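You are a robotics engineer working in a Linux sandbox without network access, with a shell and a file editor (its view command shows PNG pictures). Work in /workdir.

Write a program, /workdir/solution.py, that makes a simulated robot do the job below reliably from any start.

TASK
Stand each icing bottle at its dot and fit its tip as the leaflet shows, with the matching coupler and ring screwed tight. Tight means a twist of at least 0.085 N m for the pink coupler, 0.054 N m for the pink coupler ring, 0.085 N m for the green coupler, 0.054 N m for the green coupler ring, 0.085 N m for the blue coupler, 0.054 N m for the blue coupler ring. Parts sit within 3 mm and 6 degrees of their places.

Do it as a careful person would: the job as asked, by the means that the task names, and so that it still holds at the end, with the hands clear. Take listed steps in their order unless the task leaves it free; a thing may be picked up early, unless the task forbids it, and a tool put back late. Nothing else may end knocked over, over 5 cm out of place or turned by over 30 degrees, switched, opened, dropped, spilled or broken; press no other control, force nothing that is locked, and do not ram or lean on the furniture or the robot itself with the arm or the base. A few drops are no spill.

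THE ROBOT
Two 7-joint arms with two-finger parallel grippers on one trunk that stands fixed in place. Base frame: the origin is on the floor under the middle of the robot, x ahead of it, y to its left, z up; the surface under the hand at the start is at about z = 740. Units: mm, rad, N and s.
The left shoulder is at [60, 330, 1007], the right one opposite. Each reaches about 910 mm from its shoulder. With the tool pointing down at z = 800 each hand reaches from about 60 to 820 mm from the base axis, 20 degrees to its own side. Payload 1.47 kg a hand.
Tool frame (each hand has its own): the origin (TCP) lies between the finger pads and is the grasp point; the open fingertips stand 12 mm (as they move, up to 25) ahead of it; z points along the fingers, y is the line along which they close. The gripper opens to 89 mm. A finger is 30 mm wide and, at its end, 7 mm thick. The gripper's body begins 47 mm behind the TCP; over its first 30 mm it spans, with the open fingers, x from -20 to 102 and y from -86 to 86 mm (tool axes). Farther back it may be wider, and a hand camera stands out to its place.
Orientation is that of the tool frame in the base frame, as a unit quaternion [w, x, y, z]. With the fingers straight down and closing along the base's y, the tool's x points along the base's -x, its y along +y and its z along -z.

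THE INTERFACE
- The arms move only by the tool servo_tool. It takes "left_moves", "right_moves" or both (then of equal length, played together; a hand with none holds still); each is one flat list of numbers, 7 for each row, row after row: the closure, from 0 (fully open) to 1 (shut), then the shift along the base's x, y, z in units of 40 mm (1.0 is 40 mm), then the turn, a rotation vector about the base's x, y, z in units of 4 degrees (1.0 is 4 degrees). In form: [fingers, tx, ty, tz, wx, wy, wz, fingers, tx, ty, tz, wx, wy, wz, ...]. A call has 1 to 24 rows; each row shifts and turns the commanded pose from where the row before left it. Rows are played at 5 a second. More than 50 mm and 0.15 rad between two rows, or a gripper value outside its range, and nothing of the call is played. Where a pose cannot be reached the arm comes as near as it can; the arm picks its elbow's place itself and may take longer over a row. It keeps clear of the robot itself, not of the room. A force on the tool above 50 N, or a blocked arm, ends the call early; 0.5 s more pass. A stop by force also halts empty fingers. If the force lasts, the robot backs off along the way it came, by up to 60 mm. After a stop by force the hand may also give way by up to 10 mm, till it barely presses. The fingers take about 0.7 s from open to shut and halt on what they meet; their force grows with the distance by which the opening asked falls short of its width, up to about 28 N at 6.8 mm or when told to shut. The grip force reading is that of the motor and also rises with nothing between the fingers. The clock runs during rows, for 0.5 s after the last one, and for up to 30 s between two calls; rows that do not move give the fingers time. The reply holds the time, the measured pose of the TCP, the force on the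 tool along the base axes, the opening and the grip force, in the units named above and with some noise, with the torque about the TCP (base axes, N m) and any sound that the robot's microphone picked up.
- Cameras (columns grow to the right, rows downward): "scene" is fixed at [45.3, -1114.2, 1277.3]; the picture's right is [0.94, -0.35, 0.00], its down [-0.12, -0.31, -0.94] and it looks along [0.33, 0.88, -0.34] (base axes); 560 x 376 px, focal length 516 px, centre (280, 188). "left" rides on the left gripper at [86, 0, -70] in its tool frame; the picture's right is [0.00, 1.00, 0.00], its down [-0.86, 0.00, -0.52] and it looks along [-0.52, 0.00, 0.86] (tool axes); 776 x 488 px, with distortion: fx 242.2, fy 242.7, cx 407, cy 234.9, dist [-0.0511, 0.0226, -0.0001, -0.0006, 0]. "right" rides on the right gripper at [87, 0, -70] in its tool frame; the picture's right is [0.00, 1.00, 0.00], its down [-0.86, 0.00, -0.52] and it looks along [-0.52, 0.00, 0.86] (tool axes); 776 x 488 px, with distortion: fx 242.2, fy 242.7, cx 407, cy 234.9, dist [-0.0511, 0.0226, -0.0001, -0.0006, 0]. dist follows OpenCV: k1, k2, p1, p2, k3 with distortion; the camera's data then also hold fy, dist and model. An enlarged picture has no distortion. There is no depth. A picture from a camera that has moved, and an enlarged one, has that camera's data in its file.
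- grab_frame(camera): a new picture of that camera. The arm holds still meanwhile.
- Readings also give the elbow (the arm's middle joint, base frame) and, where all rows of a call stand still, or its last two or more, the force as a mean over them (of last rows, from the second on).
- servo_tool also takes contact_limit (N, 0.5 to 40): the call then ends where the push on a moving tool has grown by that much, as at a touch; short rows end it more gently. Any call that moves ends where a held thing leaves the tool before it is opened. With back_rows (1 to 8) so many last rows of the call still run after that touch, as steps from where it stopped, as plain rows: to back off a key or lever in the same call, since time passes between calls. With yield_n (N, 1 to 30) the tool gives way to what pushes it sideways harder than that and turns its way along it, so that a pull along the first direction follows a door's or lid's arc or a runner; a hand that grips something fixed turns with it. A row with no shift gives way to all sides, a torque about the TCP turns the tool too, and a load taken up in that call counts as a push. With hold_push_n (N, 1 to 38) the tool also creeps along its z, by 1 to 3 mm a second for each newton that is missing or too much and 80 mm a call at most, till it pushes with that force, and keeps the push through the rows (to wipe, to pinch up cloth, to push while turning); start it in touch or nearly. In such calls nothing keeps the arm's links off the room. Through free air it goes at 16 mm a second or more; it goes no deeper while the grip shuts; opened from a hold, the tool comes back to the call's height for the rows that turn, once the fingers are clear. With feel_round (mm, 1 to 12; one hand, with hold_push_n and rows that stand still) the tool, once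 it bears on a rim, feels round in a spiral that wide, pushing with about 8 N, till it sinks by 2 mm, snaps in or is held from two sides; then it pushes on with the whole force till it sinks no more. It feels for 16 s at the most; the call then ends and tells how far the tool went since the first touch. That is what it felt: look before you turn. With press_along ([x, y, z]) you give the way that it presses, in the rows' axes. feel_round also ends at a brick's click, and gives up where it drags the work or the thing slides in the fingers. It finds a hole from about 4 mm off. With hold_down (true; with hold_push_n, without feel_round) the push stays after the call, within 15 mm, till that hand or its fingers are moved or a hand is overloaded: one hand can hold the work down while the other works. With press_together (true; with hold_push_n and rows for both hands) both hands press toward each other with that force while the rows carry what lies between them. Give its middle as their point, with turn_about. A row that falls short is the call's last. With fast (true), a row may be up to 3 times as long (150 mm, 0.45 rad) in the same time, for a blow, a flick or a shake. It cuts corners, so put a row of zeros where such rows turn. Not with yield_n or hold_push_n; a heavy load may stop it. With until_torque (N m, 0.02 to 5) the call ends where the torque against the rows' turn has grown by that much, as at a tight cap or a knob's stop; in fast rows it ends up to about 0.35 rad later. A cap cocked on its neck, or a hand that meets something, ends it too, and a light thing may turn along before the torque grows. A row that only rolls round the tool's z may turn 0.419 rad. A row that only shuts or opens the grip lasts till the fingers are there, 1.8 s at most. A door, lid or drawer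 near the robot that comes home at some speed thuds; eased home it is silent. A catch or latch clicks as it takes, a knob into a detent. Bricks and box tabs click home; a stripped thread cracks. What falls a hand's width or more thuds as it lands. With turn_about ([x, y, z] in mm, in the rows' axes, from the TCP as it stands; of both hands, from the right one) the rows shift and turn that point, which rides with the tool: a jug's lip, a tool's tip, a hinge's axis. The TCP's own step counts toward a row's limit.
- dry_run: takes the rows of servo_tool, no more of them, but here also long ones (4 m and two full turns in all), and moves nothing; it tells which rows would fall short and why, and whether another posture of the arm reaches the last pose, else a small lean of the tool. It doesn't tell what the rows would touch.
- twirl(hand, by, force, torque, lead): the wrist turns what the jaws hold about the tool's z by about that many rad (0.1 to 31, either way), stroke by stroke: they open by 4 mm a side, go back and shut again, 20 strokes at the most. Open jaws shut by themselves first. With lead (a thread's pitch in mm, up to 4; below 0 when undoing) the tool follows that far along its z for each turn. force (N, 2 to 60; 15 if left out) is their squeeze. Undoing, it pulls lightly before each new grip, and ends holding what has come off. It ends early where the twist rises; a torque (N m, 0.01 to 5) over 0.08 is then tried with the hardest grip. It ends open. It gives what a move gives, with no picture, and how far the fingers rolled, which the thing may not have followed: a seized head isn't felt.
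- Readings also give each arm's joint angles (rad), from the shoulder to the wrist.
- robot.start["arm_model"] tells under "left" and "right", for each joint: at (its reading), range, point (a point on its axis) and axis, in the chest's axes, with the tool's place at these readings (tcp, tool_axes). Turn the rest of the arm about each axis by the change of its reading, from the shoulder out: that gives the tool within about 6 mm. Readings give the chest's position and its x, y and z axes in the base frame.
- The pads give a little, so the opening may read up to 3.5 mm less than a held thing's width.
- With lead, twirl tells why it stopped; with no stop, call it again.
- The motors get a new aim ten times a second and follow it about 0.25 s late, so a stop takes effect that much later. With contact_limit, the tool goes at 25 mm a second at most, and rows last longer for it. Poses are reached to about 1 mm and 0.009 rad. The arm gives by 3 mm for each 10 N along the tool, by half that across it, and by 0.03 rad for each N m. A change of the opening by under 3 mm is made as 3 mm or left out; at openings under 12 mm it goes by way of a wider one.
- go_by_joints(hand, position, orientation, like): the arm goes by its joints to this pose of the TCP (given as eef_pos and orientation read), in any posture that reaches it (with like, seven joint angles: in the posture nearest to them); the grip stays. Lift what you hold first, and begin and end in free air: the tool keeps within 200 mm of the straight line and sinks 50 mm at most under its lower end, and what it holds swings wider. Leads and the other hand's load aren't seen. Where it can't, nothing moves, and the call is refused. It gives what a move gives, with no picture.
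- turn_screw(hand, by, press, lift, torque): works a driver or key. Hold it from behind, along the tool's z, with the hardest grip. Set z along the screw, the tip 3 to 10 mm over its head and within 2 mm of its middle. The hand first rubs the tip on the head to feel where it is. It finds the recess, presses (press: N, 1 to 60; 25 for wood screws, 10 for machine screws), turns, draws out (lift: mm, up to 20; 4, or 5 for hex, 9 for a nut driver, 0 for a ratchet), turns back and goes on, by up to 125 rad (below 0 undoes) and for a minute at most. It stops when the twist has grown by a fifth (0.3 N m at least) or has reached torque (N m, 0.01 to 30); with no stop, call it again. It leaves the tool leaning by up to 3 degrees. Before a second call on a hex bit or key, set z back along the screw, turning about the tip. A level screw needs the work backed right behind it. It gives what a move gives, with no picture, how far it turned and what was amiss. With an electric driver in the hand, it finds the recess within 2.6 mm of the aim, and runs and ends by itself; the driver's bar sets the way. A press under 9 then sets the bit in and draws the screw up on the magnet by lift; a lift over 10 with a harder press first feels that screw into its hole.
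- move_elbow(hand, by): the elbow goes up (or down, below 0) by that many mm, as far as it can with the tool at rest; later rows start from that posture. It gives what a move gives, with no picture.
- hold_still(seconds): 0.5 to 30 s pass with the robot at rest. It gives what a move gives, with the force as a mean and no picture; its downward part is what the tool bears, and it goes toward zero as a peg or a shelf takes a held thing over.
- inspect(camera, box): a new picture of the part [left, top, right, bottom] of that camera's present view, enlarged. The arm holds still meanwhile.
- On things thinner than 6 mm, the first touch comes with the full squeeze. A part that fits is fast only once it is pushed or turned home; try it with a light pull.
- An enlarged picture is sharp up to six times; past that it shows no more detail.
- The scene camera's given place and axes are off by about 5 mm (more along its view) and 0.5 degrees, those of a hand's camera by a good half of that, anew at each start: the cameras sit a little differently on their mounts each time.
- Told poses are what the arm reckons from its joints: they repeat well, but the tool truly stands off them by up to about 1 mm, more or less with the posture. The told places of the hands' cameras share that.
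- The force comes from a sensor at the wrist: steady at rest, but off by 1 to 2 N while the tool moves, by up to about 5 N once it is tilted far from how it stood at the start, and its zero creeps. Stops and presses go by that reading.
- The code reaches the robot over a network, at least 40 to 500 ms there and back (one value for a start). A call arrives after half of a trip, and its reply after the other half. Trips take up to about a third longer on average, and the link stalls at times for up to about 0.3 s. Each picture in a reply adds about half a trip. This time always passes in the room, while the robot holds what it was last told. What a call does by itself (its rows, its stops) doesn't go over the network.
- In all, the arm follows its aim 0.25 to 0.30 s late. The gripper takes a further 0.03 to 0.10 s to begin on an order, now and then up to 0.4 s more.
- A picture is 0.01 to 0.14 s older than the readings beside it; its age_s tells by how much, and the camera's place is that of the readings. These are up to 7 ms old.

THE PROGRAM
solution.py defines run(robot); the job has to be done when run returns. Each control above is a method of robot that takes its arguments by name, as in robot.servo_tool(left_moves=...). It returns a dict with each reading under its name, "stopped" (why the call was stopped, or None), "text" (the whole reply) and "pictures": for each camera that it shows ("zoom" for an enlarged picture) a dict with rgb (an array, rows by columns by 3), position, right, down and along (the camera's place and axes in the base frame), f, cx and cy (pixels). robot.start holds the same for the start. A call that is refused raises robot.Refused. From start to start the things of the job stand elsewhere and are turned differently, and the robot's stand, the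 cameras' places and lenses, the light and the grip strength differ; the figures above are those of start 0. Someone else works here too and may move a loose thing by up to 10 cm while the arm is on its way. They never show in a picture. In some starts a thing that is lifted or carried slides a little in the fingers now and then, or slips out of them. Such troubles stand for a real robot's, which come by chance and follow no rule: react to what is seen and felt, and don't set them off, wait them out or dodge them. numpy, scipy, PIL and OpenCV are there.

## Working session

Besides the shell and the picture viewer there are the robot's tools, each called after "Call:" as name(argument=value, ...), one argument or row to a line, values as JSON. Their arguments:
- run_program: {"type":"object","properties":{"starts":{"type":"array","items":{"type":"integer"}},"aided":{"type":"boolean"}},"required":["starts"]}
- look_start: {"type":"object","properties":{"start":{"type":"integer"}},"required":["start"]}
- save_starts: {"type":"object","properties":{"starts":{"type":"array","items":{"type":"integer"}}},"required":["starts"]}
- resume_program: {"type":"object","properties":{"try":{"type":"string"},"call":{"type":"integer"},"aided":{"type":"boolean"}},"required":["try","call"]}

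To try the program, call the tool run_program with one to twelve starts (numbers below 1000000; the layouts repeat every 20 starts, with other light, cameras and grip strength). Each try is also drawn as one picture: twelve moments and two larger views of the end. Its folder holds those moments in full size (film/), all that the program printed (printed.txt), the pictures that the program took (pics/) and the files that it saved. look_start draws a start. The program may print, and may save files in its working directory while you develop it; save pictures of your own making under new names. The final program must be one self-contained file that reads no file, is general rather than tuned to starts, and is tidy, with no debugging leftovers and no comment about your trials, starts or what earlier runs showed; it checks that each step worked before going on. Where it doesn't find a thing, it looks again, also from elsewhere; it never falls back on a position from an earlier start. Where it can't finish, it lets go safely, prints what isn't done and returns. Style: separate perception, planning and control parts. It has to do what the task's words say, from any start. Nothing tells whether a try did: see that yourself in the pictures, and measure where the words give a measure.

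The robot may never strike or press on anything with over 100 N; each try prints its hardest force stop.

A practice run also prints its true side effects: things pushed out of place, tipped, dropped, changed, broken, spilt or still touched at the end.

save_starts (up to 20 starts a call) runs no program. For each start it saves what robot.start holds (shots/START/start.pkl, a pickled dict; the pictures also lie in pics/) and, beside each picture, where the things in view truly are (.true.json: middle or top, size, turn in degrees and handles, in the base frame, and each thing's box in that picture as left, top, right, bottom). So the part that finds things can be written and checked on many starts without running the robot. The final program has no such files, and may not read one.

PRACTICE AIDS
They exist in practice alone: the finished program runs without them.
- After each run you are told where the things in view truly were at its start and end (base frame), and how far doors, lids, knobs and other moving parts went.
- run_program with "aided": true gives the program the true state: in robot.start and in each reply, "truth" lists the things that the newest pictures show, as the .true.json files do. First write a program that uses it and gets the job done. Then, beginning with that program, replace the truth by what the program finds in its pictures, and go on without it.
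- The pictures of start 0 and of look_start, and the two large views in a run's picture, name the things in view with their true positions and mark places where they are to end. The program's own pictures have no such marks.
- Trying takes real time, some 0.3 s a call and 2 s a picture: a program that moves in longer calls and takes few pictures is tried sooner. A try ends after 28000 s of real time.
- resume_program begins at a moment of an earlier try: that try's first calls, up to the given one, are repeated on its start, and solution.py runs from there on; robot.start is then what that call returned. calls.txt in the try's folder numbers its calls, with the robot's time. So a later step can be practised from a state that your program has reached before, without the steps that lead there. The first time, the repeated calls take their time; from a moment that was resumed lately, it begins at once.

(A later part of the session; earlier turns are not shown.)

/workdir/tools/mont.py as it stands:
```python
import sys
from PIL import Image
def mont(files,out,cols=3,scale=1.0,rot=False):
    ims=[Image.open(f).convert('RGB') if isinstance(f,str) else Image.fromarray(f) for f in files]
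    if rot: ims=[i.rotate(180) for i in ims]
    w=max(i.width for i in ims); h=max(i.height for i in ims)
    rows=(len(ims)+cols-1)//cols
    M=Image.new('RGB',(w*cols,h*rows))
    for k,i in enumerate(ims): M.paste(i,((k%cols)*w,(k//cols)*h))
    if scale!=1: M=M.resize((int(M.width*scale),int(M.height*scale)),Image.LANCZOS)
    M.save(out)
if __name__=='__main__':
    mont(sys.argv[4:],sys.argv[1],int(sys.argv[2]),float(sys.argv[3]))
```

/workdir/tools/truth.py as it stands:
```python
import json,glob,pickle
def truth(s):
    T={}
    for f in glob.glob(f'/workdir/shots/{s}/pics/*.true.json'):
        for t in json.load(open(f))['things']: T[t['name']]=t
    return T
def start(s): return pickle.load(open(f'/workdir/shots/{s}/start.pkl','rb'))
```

View /workdir/view/a.png

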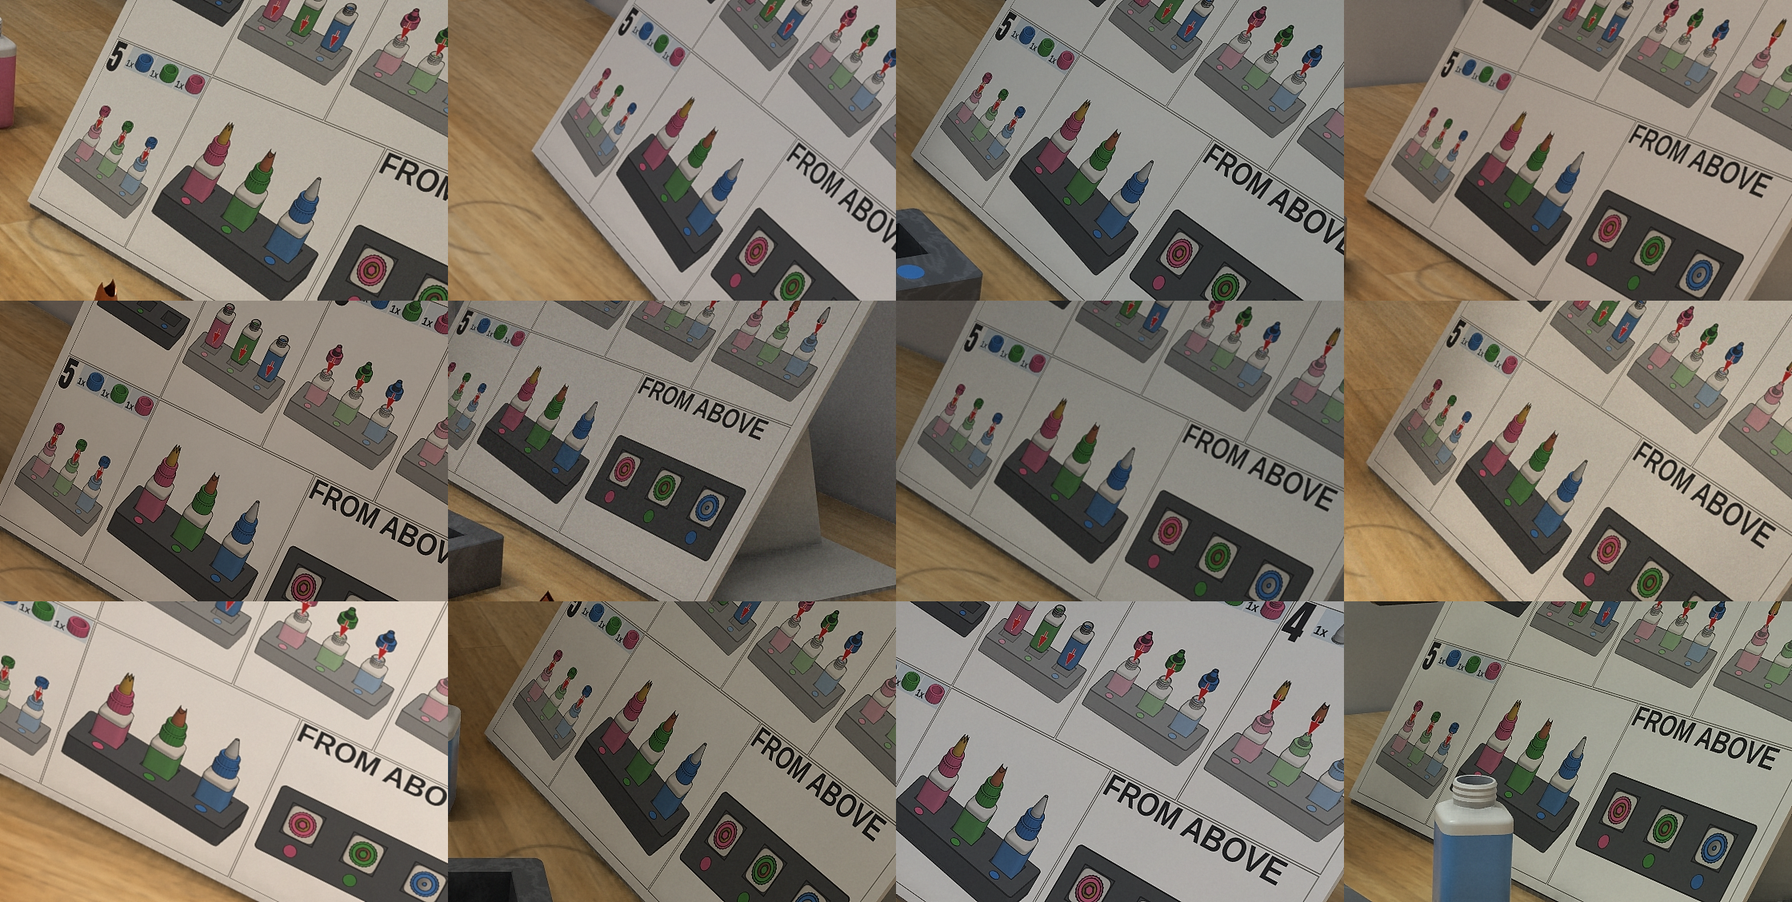

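Call:
look_start(
  start=2,
)

```text
time: 0.0
left_eef_pos: [447.4, 118.0, 1036.3]
left_orientation: [0.0, 0.0, 1.0, 0.0]
left_wrist_force: [0.0, 0.0, 0.0]
left_torque: [0.0, 0.0, 0.0]
left_width: 88.8
left_finger_force: 0.0
left_joint angles: [0.717, -0.129, -0.202, 1.979, -0.026, 1.288, -2.618]
left_elbow: [76.9, 329.1, 1304.1]
right_eef_pos: [458.9, -370.8, 1061.8]
right_orientation: [0.0, 0.0, 1.0, 0.0]
right_wrist_force: [0.0, 0.0, 0.0]
right_torque: [0.0, 0.0, 0.0]
right_width: 88.8
right_finger_force: 0.0
right_joint angles: [-1.065, -0.408, 0.791, 2.035, 0.29, 1.408, 2.779]
right_elbow: [53.1, -240.2, 1291.2]
chest position: [-0.1, -0.0, 1007.2]
chest axes: [[1.0, 0.0, 0.0], [0.0, 1.0, 0.0], [0.0, 0.0, 1.0]]
pictures: runs/004_start2/pics/000_scene.png, runs/004_start2/pics/000_right.png, runs/004_start2/pics/000_left.png
```

```bash
cd /workdir; python3 tools/mont.py view/a.png 2 1 runs/004_start2/pics/000_right.png runs/004_start2/pics/000_left.png runs/004_start2/pics/000_scene.png; python3 -c "
import sys; sys.path.insert(0,'tools')
from truth import *
from mont import mont
mont([start(s)['pictures'][c]['rgb'] for s in (1,3,5,9,13,17) for c in ('left','right')],'view/b.png',4,0.62,rot=True)
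"
```

```text
(no output)
```

View /workdir/view/a.png

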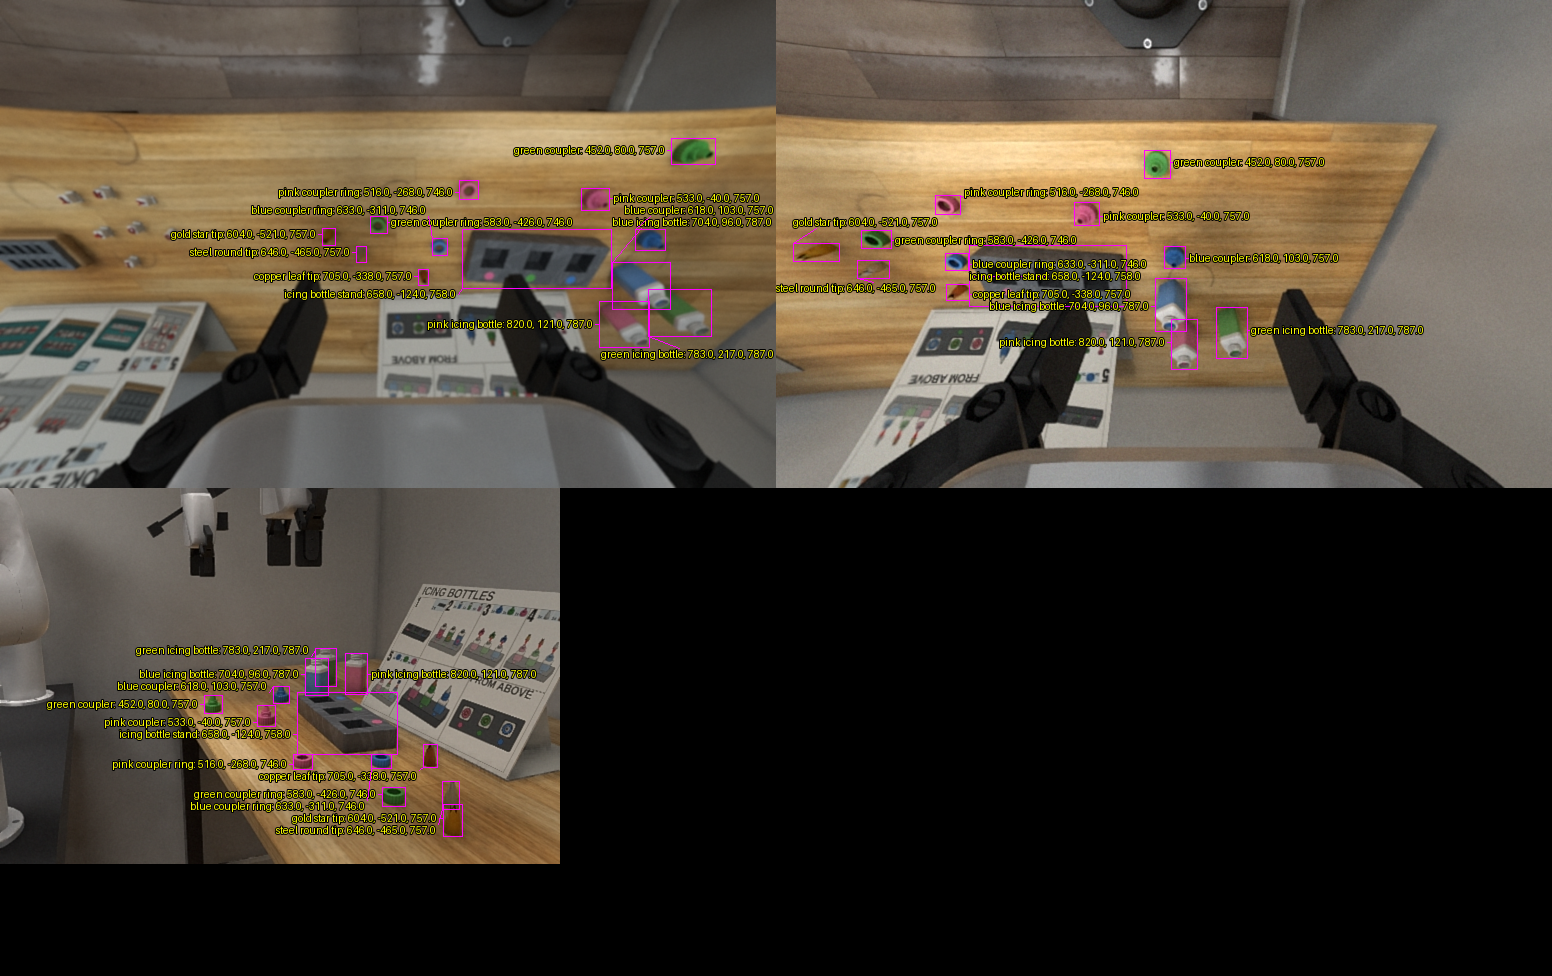

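View /workdir/view/b.png

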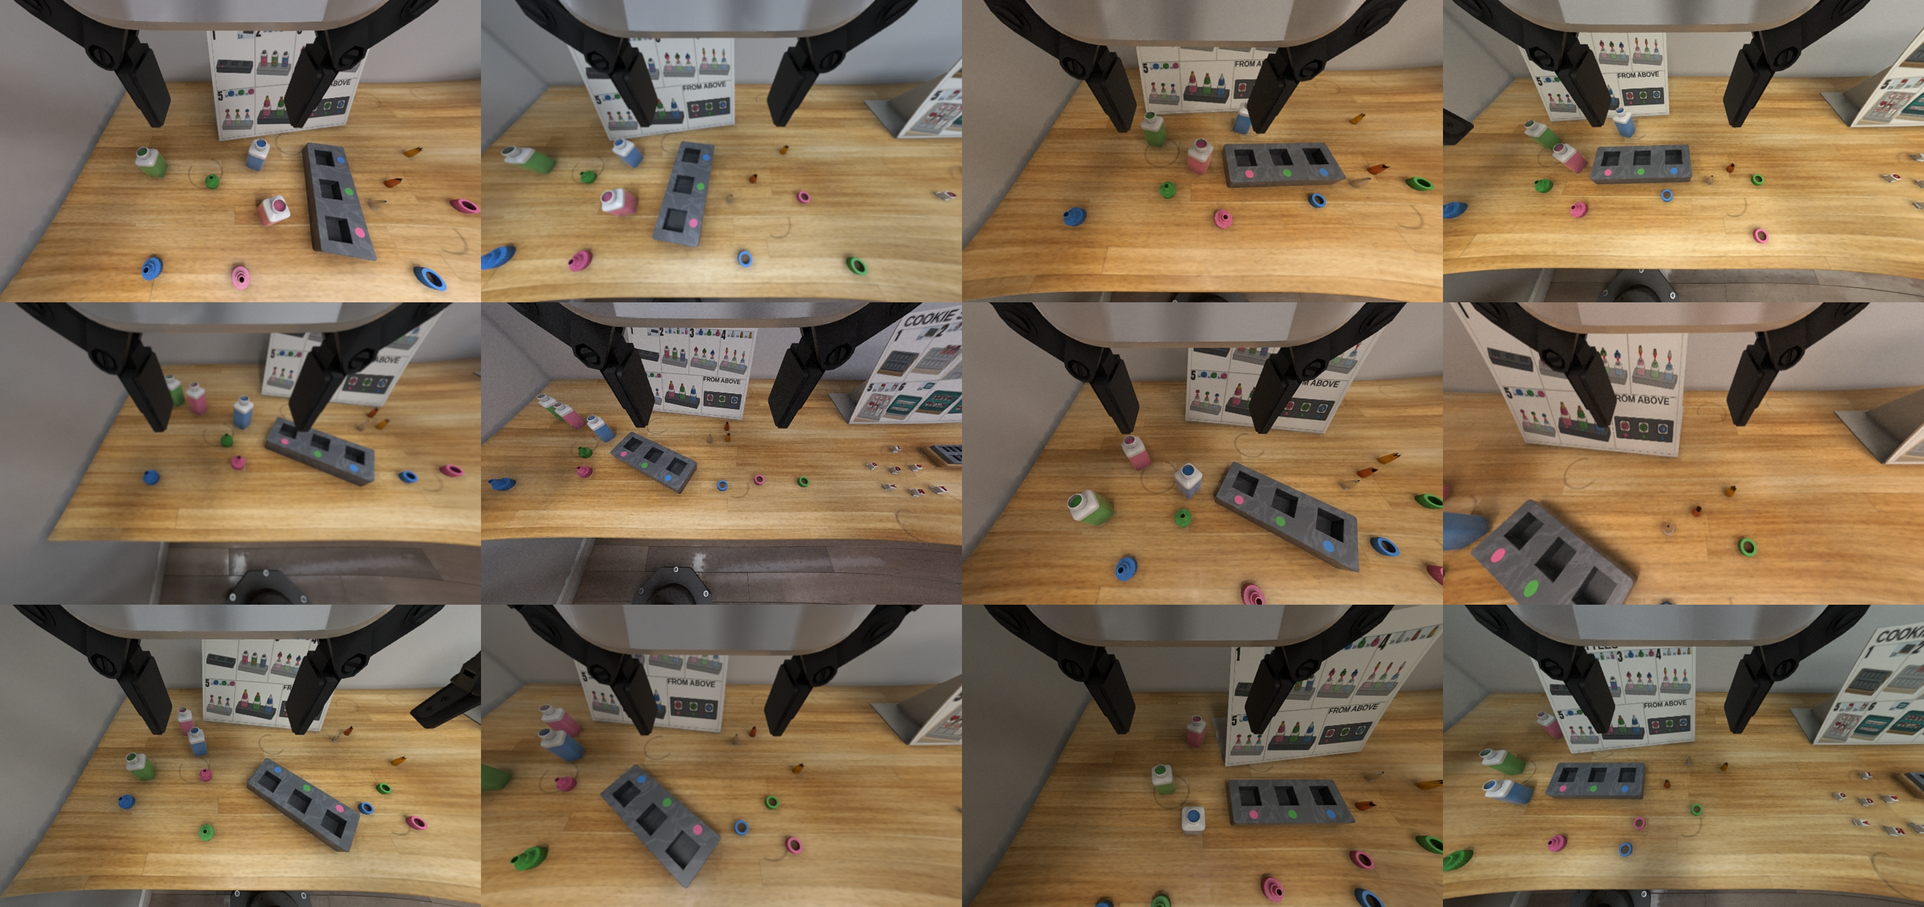

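```bash
cd /workdir; cat > solution.py <<'E'
import numpy as np, pickle, time
from scipy.spatial.transform import Rotation as Rot
LOG=[]
def R_of(r,h):
    w,x,y,z=r[h+'_orientation']; return Rot.from_quat([x,y,z,w]).as_matrix()
def down(yaw): return Rot.from_euler('z',yaw).as_matrix()@np.diag([-1.,1,-1])
class B:
    def __init__(s,robot): s.robot=robot; s.r=robot.start; s.g={'left':0,'right':0}
    def call(s,name,**k):
        t=time.time(); r=getattr(s.robot,name)(**k)
        print('>>',name,round(time.time()-t,1),'s real',list(r.get('pictures',{})), r['stopped'])
        if 'left_eef_pos' in r: s.r=r
        return r
    def move(s,h,p,R=None,rv=None):
        p0=np.array(s.r[h+'_eef_pos']); R0=R_of(s.r,h)
        if rv is None: rv=Rot.from_matrix(R@R0.T).as_rotvec()
        d=np.array(p)-p0
        n=int(max(2,np.ceil(np.linalg.norm(d)/35),np.ceil(np.linalg.norm(rv)/0.14)))
        row=[s.g[h],*(d/n/40),*(np.degrees(rv)/n/4)]
        while n>0:
            k=min(n,24); n-=k
            r=s.call('servo_tool',**{h+'_moves':[float(x) for x in row]*k})
        print('   want',np.round(p,1),'got',r[h+'_eef_pos'],r[h+'_orientation'],r[h+'_joint angles'])
        return r
    def look(s,h,P,half):
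        pic=s.call('grab_frame',camera=h)['pictures'][h]
        LOG.append(dict(h=h,pos=s.r[h+'_eef_pos'],q=s.r[h+'_orientation'],pic=dict(pic)))
        for Pk,hf in zip(P,half):
            d=np.array(Pk)-pic['position']; z=d@pic['along']; x,y=d@pic['right']/z,d@pic['down']/z
            r2=x*x+y*y; k=1+pic['dist'][0]*r2+pic['dist'][1]*r2*r2
            u,v=pic['cx']+pic['f']*x*k,pic['cy']+pic['fy']*y*k
            a=hf*pic['f']/z
            try:
                r=s.call('inspect',camera=h,box=[int(u-a),int(v-a),int(u+a),int(v+a)])
            except s.robot.Refused as e:
                print('refused',e); continue
            z=r['pictures']['zoom']
            print(r['text'][:300],[int(u-a),int(v-a),int(u+a),int(v+a)],{k:(v if k!='rgb' else v.shape) for k,v in z.items()})
            LOG.append(dict(h=h,pos=s.r[h+'_eef_pos'],q=s.r[h+'_orientation'],pic=dict(z)))
def run(robot):
    T={t['name']:np.array(t['centre']) for t in robot.start['truth']}
    b=B(robot)
    r=b.move('right',[465,20,920],down(0)); print(r['text']); print(r.keys()); print(r.get('truth'))
    b.look('right',[T['icing bottle stand']+[0,0,18]],[100])
    r=b.move('right',[465,20,920],down(0))
    r=b.call('dry_run',right_moves=[0,0,0,0,0,0,10]); print(r['text'],r.keys())
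    r=b.call('dry_run',right_moves=[0,0,0,0,0,0,-10]); print(r['text'])
    r=b.call('dry_run',right_moves=[0,5,0,0,0,0,0,0,5,0,0,0,0,0]); print(r['text'])
    r=b.move('right',[465,36,870],down(1.2))
    b.look('right',[T['icing bottle stand']+[0,0,18]],[60])
    r=b.move('right',[520,-145,830],down(0))
    b.look('right',[T['pink coupler ring'],T['gold star tip'],T['copper leaf tip']],[25,25,25])
    r=b.move('right',[650,-212,830],down(0))
    b.look('right',[T['steel round tip']],[25])
    r=b.move('right',[450,-300,1000],down(0))
    r=b.move('left',[460,271,900],down(0))
    b.look('left',[T['pink icing bottle'],T['pink coupler'],T['green coupler']],[60,30,30])
    for g in (0.25,0.5,0.75,1.0):
        r=b.call('servo_tool',left_moves=[g,0,0,0,0,0,0]); print(g,r['left_width'],r['left_finger_force'],r['time'])
        r=b.call('inspect',camera='scene',box=[200,80,290,150])
        b.look('left',[],[])
    pickle.dump(LOG,open('log.pkl','wb'))
E
```

```text
(no output)
```

Call:
run_program(
  starts=[0],
  aided=true,
)

```text
start 0: the program ran to its end; ended at 32 s after 36 calls; force stops 0; side effects: none; picture: runs/005_start0/film.png
truly, at the start (base frame, mm): icing bottle stand middle [465.0, 36.0, 758.0], turned -171.0 degrees; pink icing bottle middle [444.0, 271.0, 787.0], turned 48.0 degrees; gold star tip middle [539.0, -212.0, 757.0], turned 66.0 degrees; green icing bottle middle [502.0, 526.0, 787.0], turned 127.0 degrees; copper leaf tip middle [574.0, -85.0, 757.0], turned 49.0 degrees; blue icing bottle middle [583.0, 301.0, 787.0], turned 54.0 degrees; steel round tip middle [665.0, -212.0, 757.0], turned -40.0 degrees; pink coupler middle [471.0, 351.0, 757.0], turned -120.0 degrees; pink coupler ring middle [504.0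, -145.0, 746.0], turned -36.0 degrees; green coupler middle [400.0, 350.0, 757.0], turned 53.0 degrees; green coupler ring middle [481.0, -365.0, 746.0], turned -165.0 degrees; blue coupler middle [306.0, 414.0, 757.0], turned 109.0 degrees; blue coupler ring middle [394.0, -121.0, 746.0], turned -103.0 degrees; icing bottle leaflet middle [768.0, 108.0, 873.0], turned -89.0 degrees
truly, at the end (base frame, mm): icing bottle stand middle [465.0, 36.0, 758.0], turned -171.0 degrees; pink icing bottle middle [444.0, 271.0, 787.0], turned 48.0 degrees; gold star tip middle [539.0, -212.0, 757.0], turned 66.0 degrees; green icing bottle middle [502.0, 526.0, 787.0], turned 127.0 degrees; copper leaf tip middle [574.0, -85.0, 757.0], turned 49.0 degrees; blue icing bottle middle [583.0, 301.0, 787.0], turned 54.0 degrees; steel round tip middle [665.0, -212.0, 757.0], turned -40.0 degrees; pink coupler middle [471.0, 351.0, 757.0], turned -120.0 degrees; pink coupler ring middle [504.0, -145.0, 746.0], turned -36.0 degrees; green coupler middle [400.0, 350.0, 757.0], turned 53.0 degrees; green coupler ring middle [481.0, -365.0, 746.0], turned -165.0 degrees; blue coupler middle [306.0, 414.0, 757.0], turned 109.0 degrees; blue coupler ring middle [394.0, -121.0, 746.0], turned -103.0 degrees; icing bottle leaflet middle [768.0, 108.0, 873.0], turned -89.0 degrees; letter o type middle [452.0, -625.0, 749.0], turned -70.0 degrees; letter a type middle [382.0, -635.0, 749.0], turned -5.0 degrees
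 2.3 s real [] None
   want [ 650 -212  830] got [650.6, -211.1, 829.9] [-0.001, 0.0, 1.0, 0.003] [-0.522, 0.862, 0.974, 1.583, -0.764, 1.121, -2.505]
>> grab_frame 1.4 s real ['right'] None
>> inspect 1.2 s real ['zoom'] None
6.96 times; it has an f, cx and cy of its own [369, 218, 439, 288] {'position': array([ 563.6, -210.9,  899.5]), 'right': array([1.0e-04, 1.0e+00, 3.9e-03]), 'down': array([ 0.8567, -0.0021,  0.516 ]), 'along': array([ 0.516 ,  0.0033, -0.8567]), 'f': 1685.6, 'cx': 408.8, 'cy': 117.1, 'age_s': 0.035, 'rgb': (487, 776, 3)}
>> servo_tool 2.6 s real [] None
   want [ 450 -300 1000] got [449.2, -300.9, 999.6] [0.002, 0.0, 1.0, -0.001] [-1.836, 0.625, 2.14, 2.213, -0.534, 1.332, -2.601]
>> servo_tool 2.3 s real [] None
   want [460 271 900] got [459.8, 271.3, 900.0] [0.002, 0.001, 1.0, 0.001] [1.606, -0.677, -1.326, 2.34, -0.745, 1.122, -2.421]
>> grab_frame 1.7 s real ['left'] None
>> inspect 1.3 s real ['zoom'] None
3.19 times; it has an f, cx and cy of its own [330, 117, 481, 268] {'position': array([372.5, 271.8, 970.1]), 'right': array([0.0023, 1.    , 0.0011]), 'down': array([ 0.8554, -0.0026,  0.5179]), 'along': array([ 5.179e-01, -2.000e-04, -8.554e-01]), 'f': 773.2, 'cx': 392.6, 'cy': 381.2, 'age_s': 0.036, 'rgb': (487, 776, 3)}
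>> inspect 1.3 s real ['zoom'] None
7.78 times; it has an f, cx and cy of its own [457, 176, 519, 238] {'position': array([372.5, 271.8, 970.1]), 'right': array([0.0023, 1.    , 0.0013]), 'down': array([ 0.8553, -0.0026,  0.518 ]), 'along': array([ 5.180e-01, -1.000e-04, -8.553e-01]), 'f': 1883.5, 'cx': -248.7, 'cy': 463.0, 'age_s': 0.024, 'rgb': (487, 776, 3)}
>> inspect 1.6 s real ['zoom'] None
6.33 times; it has an f, cx and cy of its own [464, 92, 538, 166] {'position': array([372.5, 271.8, 970.1]), 'right': array([0.0023, 1.    , 0.0014]), 'down': array([ 0.8554, -0.0027,  0.5179]), 'along': array([ 0.5179, -0.    , -0.8554]), 'f': 1534.1, 'cx': -219.6, 'cy': 926.0, 'age_s': 0.042, 'rgb': (487, 776, 3)}
>> servo_tool 1.8 s real [] None
0.25 66.8 0.0 24.0
>> inspect 1.0 s real ['zoom'] None
>> grab_frame 1.6 s real ['left'] None
>> servo_tool 1.6 s real [] None
0.5 44.8 0.1 26.2
>> inspect 1.0 s real ['zoom'] None
>> grab_frame 2.0 s real ['left'] None
>> servo_tool 1.6 s real [] None
0.75 22.0 0.0 28.6
>> inspect 1.1 s real ['zoom'] None
>> grab_frame 1.9 s real ['left'] None
>> servo_tool 1.6 s real [] None
1.0 0.0 22.6 31.0
>> inspect 1.7 s real ['zoom'] None
>> grab_frame 2.2 s real ['left'] None
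```

```bash
cd /workdir; head -c 6000 runs/005_start0/printed.txt; ls runs/005_start0 runs/005_start0/pics | grep -v json; cat runs/005_start0/calls.txt | head -12
```

```text
>> servo_tool 1.3 s real [] None
   want [465  20 920] got [465.4, 20.0, 920.9] [0.0, 0.0, 1.0, 0.0] [0.585, 0.262, 0.14, 1.848, -0.042, 1.035, -2.402]
time: 1.7
left_eef_pos: [571.5, 328.7, 1014.8]
left_orientation: [0.0, -0.003, 1.0, -0.002]
left_wrist_force: [0.2, -0.1, -0.3]
left_torque: [0.02, 0.03, 0.0]
left_width: 88.8
left_finger_force: 0.0
left_joint angles: [1.932, -0.654, -1.557, 1.726, -0.656, 1.454, -2.669]
left_elbow: [171.9, 478.1, 1240.0]
right_eef_pos: [465.4, 20.0, 920.9]
right_orientation: [0.0, 0.0, 1.0, 0.0]
right_wrist_force: [0.1, -0.4, -0.5]
right_torque: [0.06, 0.0, 0.01]
right_width: 88.8
right_finger_force: 0.1
right_joint angles: [0.585, 0.262, 0.14, 1.848, -0.042, 1.035, -2.402]
right_elbow: [161.0, -254.1, 1277.0]
right joints allow a turn about the tool's z of: [5.585, -0.698]
chest position: [0.1, 0.1, 1007.1]
chest axes: [[1.0, 0.0, 0.0], [0.0, 1.0, 0.0], [0.0, 0.0, 1.0]]
dict_keys(['stopped', 'text', 'time', 'left_eef_pos', 'left_orientation', 'left_wrist_force', 'left_torque', 'left_width', 'left_finger_force', 'left_joint angles', 'left_elbow', 'right_eef_pos', 'right_orientation', 'right_wrist_force', 'right_torque', 'right_width', 'right_finger_force', 'right_joint angles', 'right_elbow', "right joints allow a turn about the tool's z of", 'chest position', 'chest axes', 'truth', 'pictures'])
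[{'name': 'icing bottle stand', 'centre': [465.0, 36.0, 758.0], 'size': [260.0, 100.0, 36.0], 'yaw': -171.0, 'tilt': 0, 'foot_top_z': [740.0, 776.0]}, {'name': 'pink icing bottle', 'centre': [444.0, 271.0, 787.0], 'size': [44.0, 44.0, 94.0], 'yaw': 48.0, 'tilt': 0, 'foot_top_z': [740.0, 834.0]}, {'name': 'gold star tip', 'centre': [539.0, -212.0, 757.0], 'size': [21.0, 21.0, 34.0], 'yaw': 66.0, 'tilt': 0, 'foot_top_z': [740.0, 774.0]}, {'name': 'green icing bottle', 'centre': [502.0, 526.0, 787.0], 'size': [44.0, 44.0, 94.0], 'yaw': 127.0, 'tilt': 0, 'foot_top_z': [740.0, 834.0]}, {'name': 'copper leaf tip', 'centre': [574.0, -85.0, 757.0], 'size': [21.0, 21.0, 34.0], 'yaw': 49.0, 'tilt': 0, 'foot_top_z': [740.0, 774.0]}, {'name': 'blue icing bottle', 'centre': [583.0, 301.0, 787.0], 'size': [44.0, 44.0, 94.0], 'yaw': 54.0, 'tilt': 0, 'foot_top_z': [740.0, 834.0]}, {'name': 'steel round tip', 'centre': [665.0, -212.0, 757.0], 'size': [21.0, 21.0, 34.0], 'yaw': -40.0, 'tilt': 0, 'foot_top_z': [740.0, 774.0]}, {'name': 'pink coupler', 'centre': [471.0, 351.0, 757.0], 'size': [36.0, 36.0, 35.0], 'yaw': -120.0, 'tilt': 0, 'foot_top_z': [740.0, 775.0]}, {'name': 'pink coupler ring', 'centre': [504.0, -145.0, 746.0], 'size': [30.0, 30.0, 13.0], 'yaw': -36.0, 'tilt': 0, 'foot_top_z': [740.0, 753.0]}, {'name': 'green coupler', 'centre': [400.0, 350.0, 757.0], 'size': [36.0, 36.0, 35.0], 'yaw': 53.0, 'tilt': 0, 'foot_top_z': [740.0, 775.0]}, {'name': 'green coupler ring', 'centre': [481.0, -365.0, 746.0], 'size': [30.0, 30.0, 13.0], 'yaw': -165.0, 'tilt': 0, 'foot_top_z': [740.0, 753.0]}, {'name': 'blue coupler', 'centre': [306.0, 414.0, 757.0], 'size': [36.0, 36.0, 35.0], 'yaw': 109.0, 'tilt': 0, 'foot_top_z': [740.0, 775.0]}, {'name': 'blue coupler ring', 'centre': [394.0, -121.0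, 746.0], 'size': [30.0, 30.0, 13.0], 'yaw': -103.0, 'tilt': 0, 'foot_top_z': [740.0, 753.0]}, {'name': 'icing bottle leaflet', 'centre': [768.0, 108.0, 873.0], 'size': [420.0, 193.0, 265.0], 'yaw': -89.0, 'tilt': 0, 'foot_top_z': [740.0, 1005.0]}]
>> grab_frame 1.5 s real ['right'] None
>> inspect 1.6 s real ['zoom'] None
2.26 times; it has an f, cx and cy of its own [316, 90, 528, 302] {'position': array([378.3,  20.6, 990.6]), 'right': array([-1.e-03,  1.e+00,  5.e-04]), 'down': array([8.566e-01, 6.000e-04, 5.161e-01]), 'along': array([ 0.5161,  0.0009, -0.8566]), 'f': 546.2, 'cx': 352.7, 'cy': 333.9, 'age_s': 0.019, 'rgb': (487, 776, 3)}
>> servo_tool 0.9 s real [] None
   want [465  20 920] got [465.1, 19.8, 919.2] [0.0, 0.0, 1.0, 0.0] [0.585, 0.264, 0.14, 1.852, -0.042, 1.03, -2.4]
>> dry_run 0.3 s real [] None
every row is in reach dict_keys(['stopped', 'text', 'every row is in reach', 'truth', 'pictures'])
>> dry_run 0.3 s real [] None
every row is in reach
>> dry_run 1.0 s real [] None
right hand would fall short: row 2 (row 2: the arm is stretched; short by 193.0 mm and 0.0 rad; no clear posture reaches the last pose from here)
>> servo_tool 3.2 s real [] None
   want [465  36 870] got [463.7, 36.4, 869.9] [-0.001, -0.566, 0.825, -0.002] [-0.274, 0.827, 1.285, 1.812, -0.86, 1.203, -3.06]
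>> grab_frame 1.8 s real ['right'] None
>> inspect 1.2 s real ['zoom'] None
3.08 times; it has an f, cx and cy of its own [326, 142, 483, 299] {'position': array([432.6, -43.9, 940.3]), 'right': array([-9.331e-01,  3.597e-01, -5.000e-04]), 'down': array([0.3083, 0.8006, 0.5139]), 'along': array([ 0.1852,  0.4794, -0.8578]), 'f': 745.5, 'cx': 395.4, 'cy': 288.6, 'age_s': 0.039, 'rgb': (487, 776, 3)}
>> servo_tool 3.2 s real [] None
   want [ 520 -145  830] got [521.6, -146.2, 830.5] [0.002, 0.002, 1.0, 0.0] [-0.675, 0.602, 1.147, 2.075, -0.707, 0.922, -2.269]
>> grab_frame 1.5 s real ['right'] None
>> inspect 1.4 s real ['zoom'] None
6.74 times; it has an f, cx and cy of its own [371, 168, 443, 240] {'position': array([ 434.5, -145.2,  900.3]), 'right': array([0.0032, 1.    , 0.0017]), 'down': array([ 0.8541, -0.0036,  0.5201]), 'along': array([ 5.201e-01, -2.000e-04, -8.542e-01]), 'f': 1633.5, 'cx': 387.5, 'cy': 452.7, 'age_s': 0.029, 'rgb': (487, 776, 3)}
>> inspect 1.4 s real ['zoom'] None
7.08 times; it has an f, cx and cy of its own [281, 221, 350, 289] {'position': array([ 434.5, -145.2,  900.3]), 'right': array([0.0032, 1.    , 0.0017]), 'down': array([ 0.8541, -0.0036,  0.5201]), 'along': array([ 5.201e-01, -2.000e-04, -8.541e-01]), 'f': 1715.6, 'cx': 1042.4, 'cy': 99.5, 'age_s': 0.044, 'rgb': (487, 776, 3)}
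>> inspect 1.5 s real ['zoom'] None
7.72 times; it has an f, cx and cy of its own [450, 258, 512, 320] {'position': array([ 434.5, -145.2,  900.3]), 'right': array([0.0031, 1.    , 0.0017]),runs/005_start0:
calls.txt
film
film.png
log.pkl
pics
printed.txt
solution.py

runs/005_start0/pics:
000_left.png
000_right.png
000_scene.png
002_right.png
003_zoom.png
010_right.png
011_zoom.png
013_right.png
014_zoom.png
015_zoom.png
017_zoom.png
019_right.png
020_zoom.png
024_left.png
025_zoom.png
026_zoom.png
027_zoom.png
029_zoom.png
030_left.png
033_zoom.png
034_left.png
036_zoom.png
037_left.png
040_zoom.png
041_left.png
1 1.7 s servo_tool
2 2.0 s grab_frame
3 2.6 s inspect
4 3.9 s servo_tool
5 4.2 s dry_run
6 4.5 s dry_run
7 4.8 s dry_run
8 8.2 s servo_tool
9 8.4 s grab_frame
10 8.8 s inspect
11 12.4 s servo_tool
12 12.7 s grab_frame
```

```bash
cd /workdir; P=runs/005_start0/pics; python3 tools/mont.py view/a.png 3 0.85 $P/003_zoom.png $P/011_zoom.png $P/014_zoom.png $P/015_zoom.png $P/017_zoom.png $P/020_zoom.png $P/025_zoom.png $P/026_zoom.png $P/027_zoom.png; python3 tools/mont.py view/b.png 4 0.62 $P/029_zoom.png $P/033_zoom.png $P/036_zoom.png $P/040_zoom.png $P/030_left.png $P/034_left.png $P/037_left.png $P/041_left.png
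```

```text
(no output)
```

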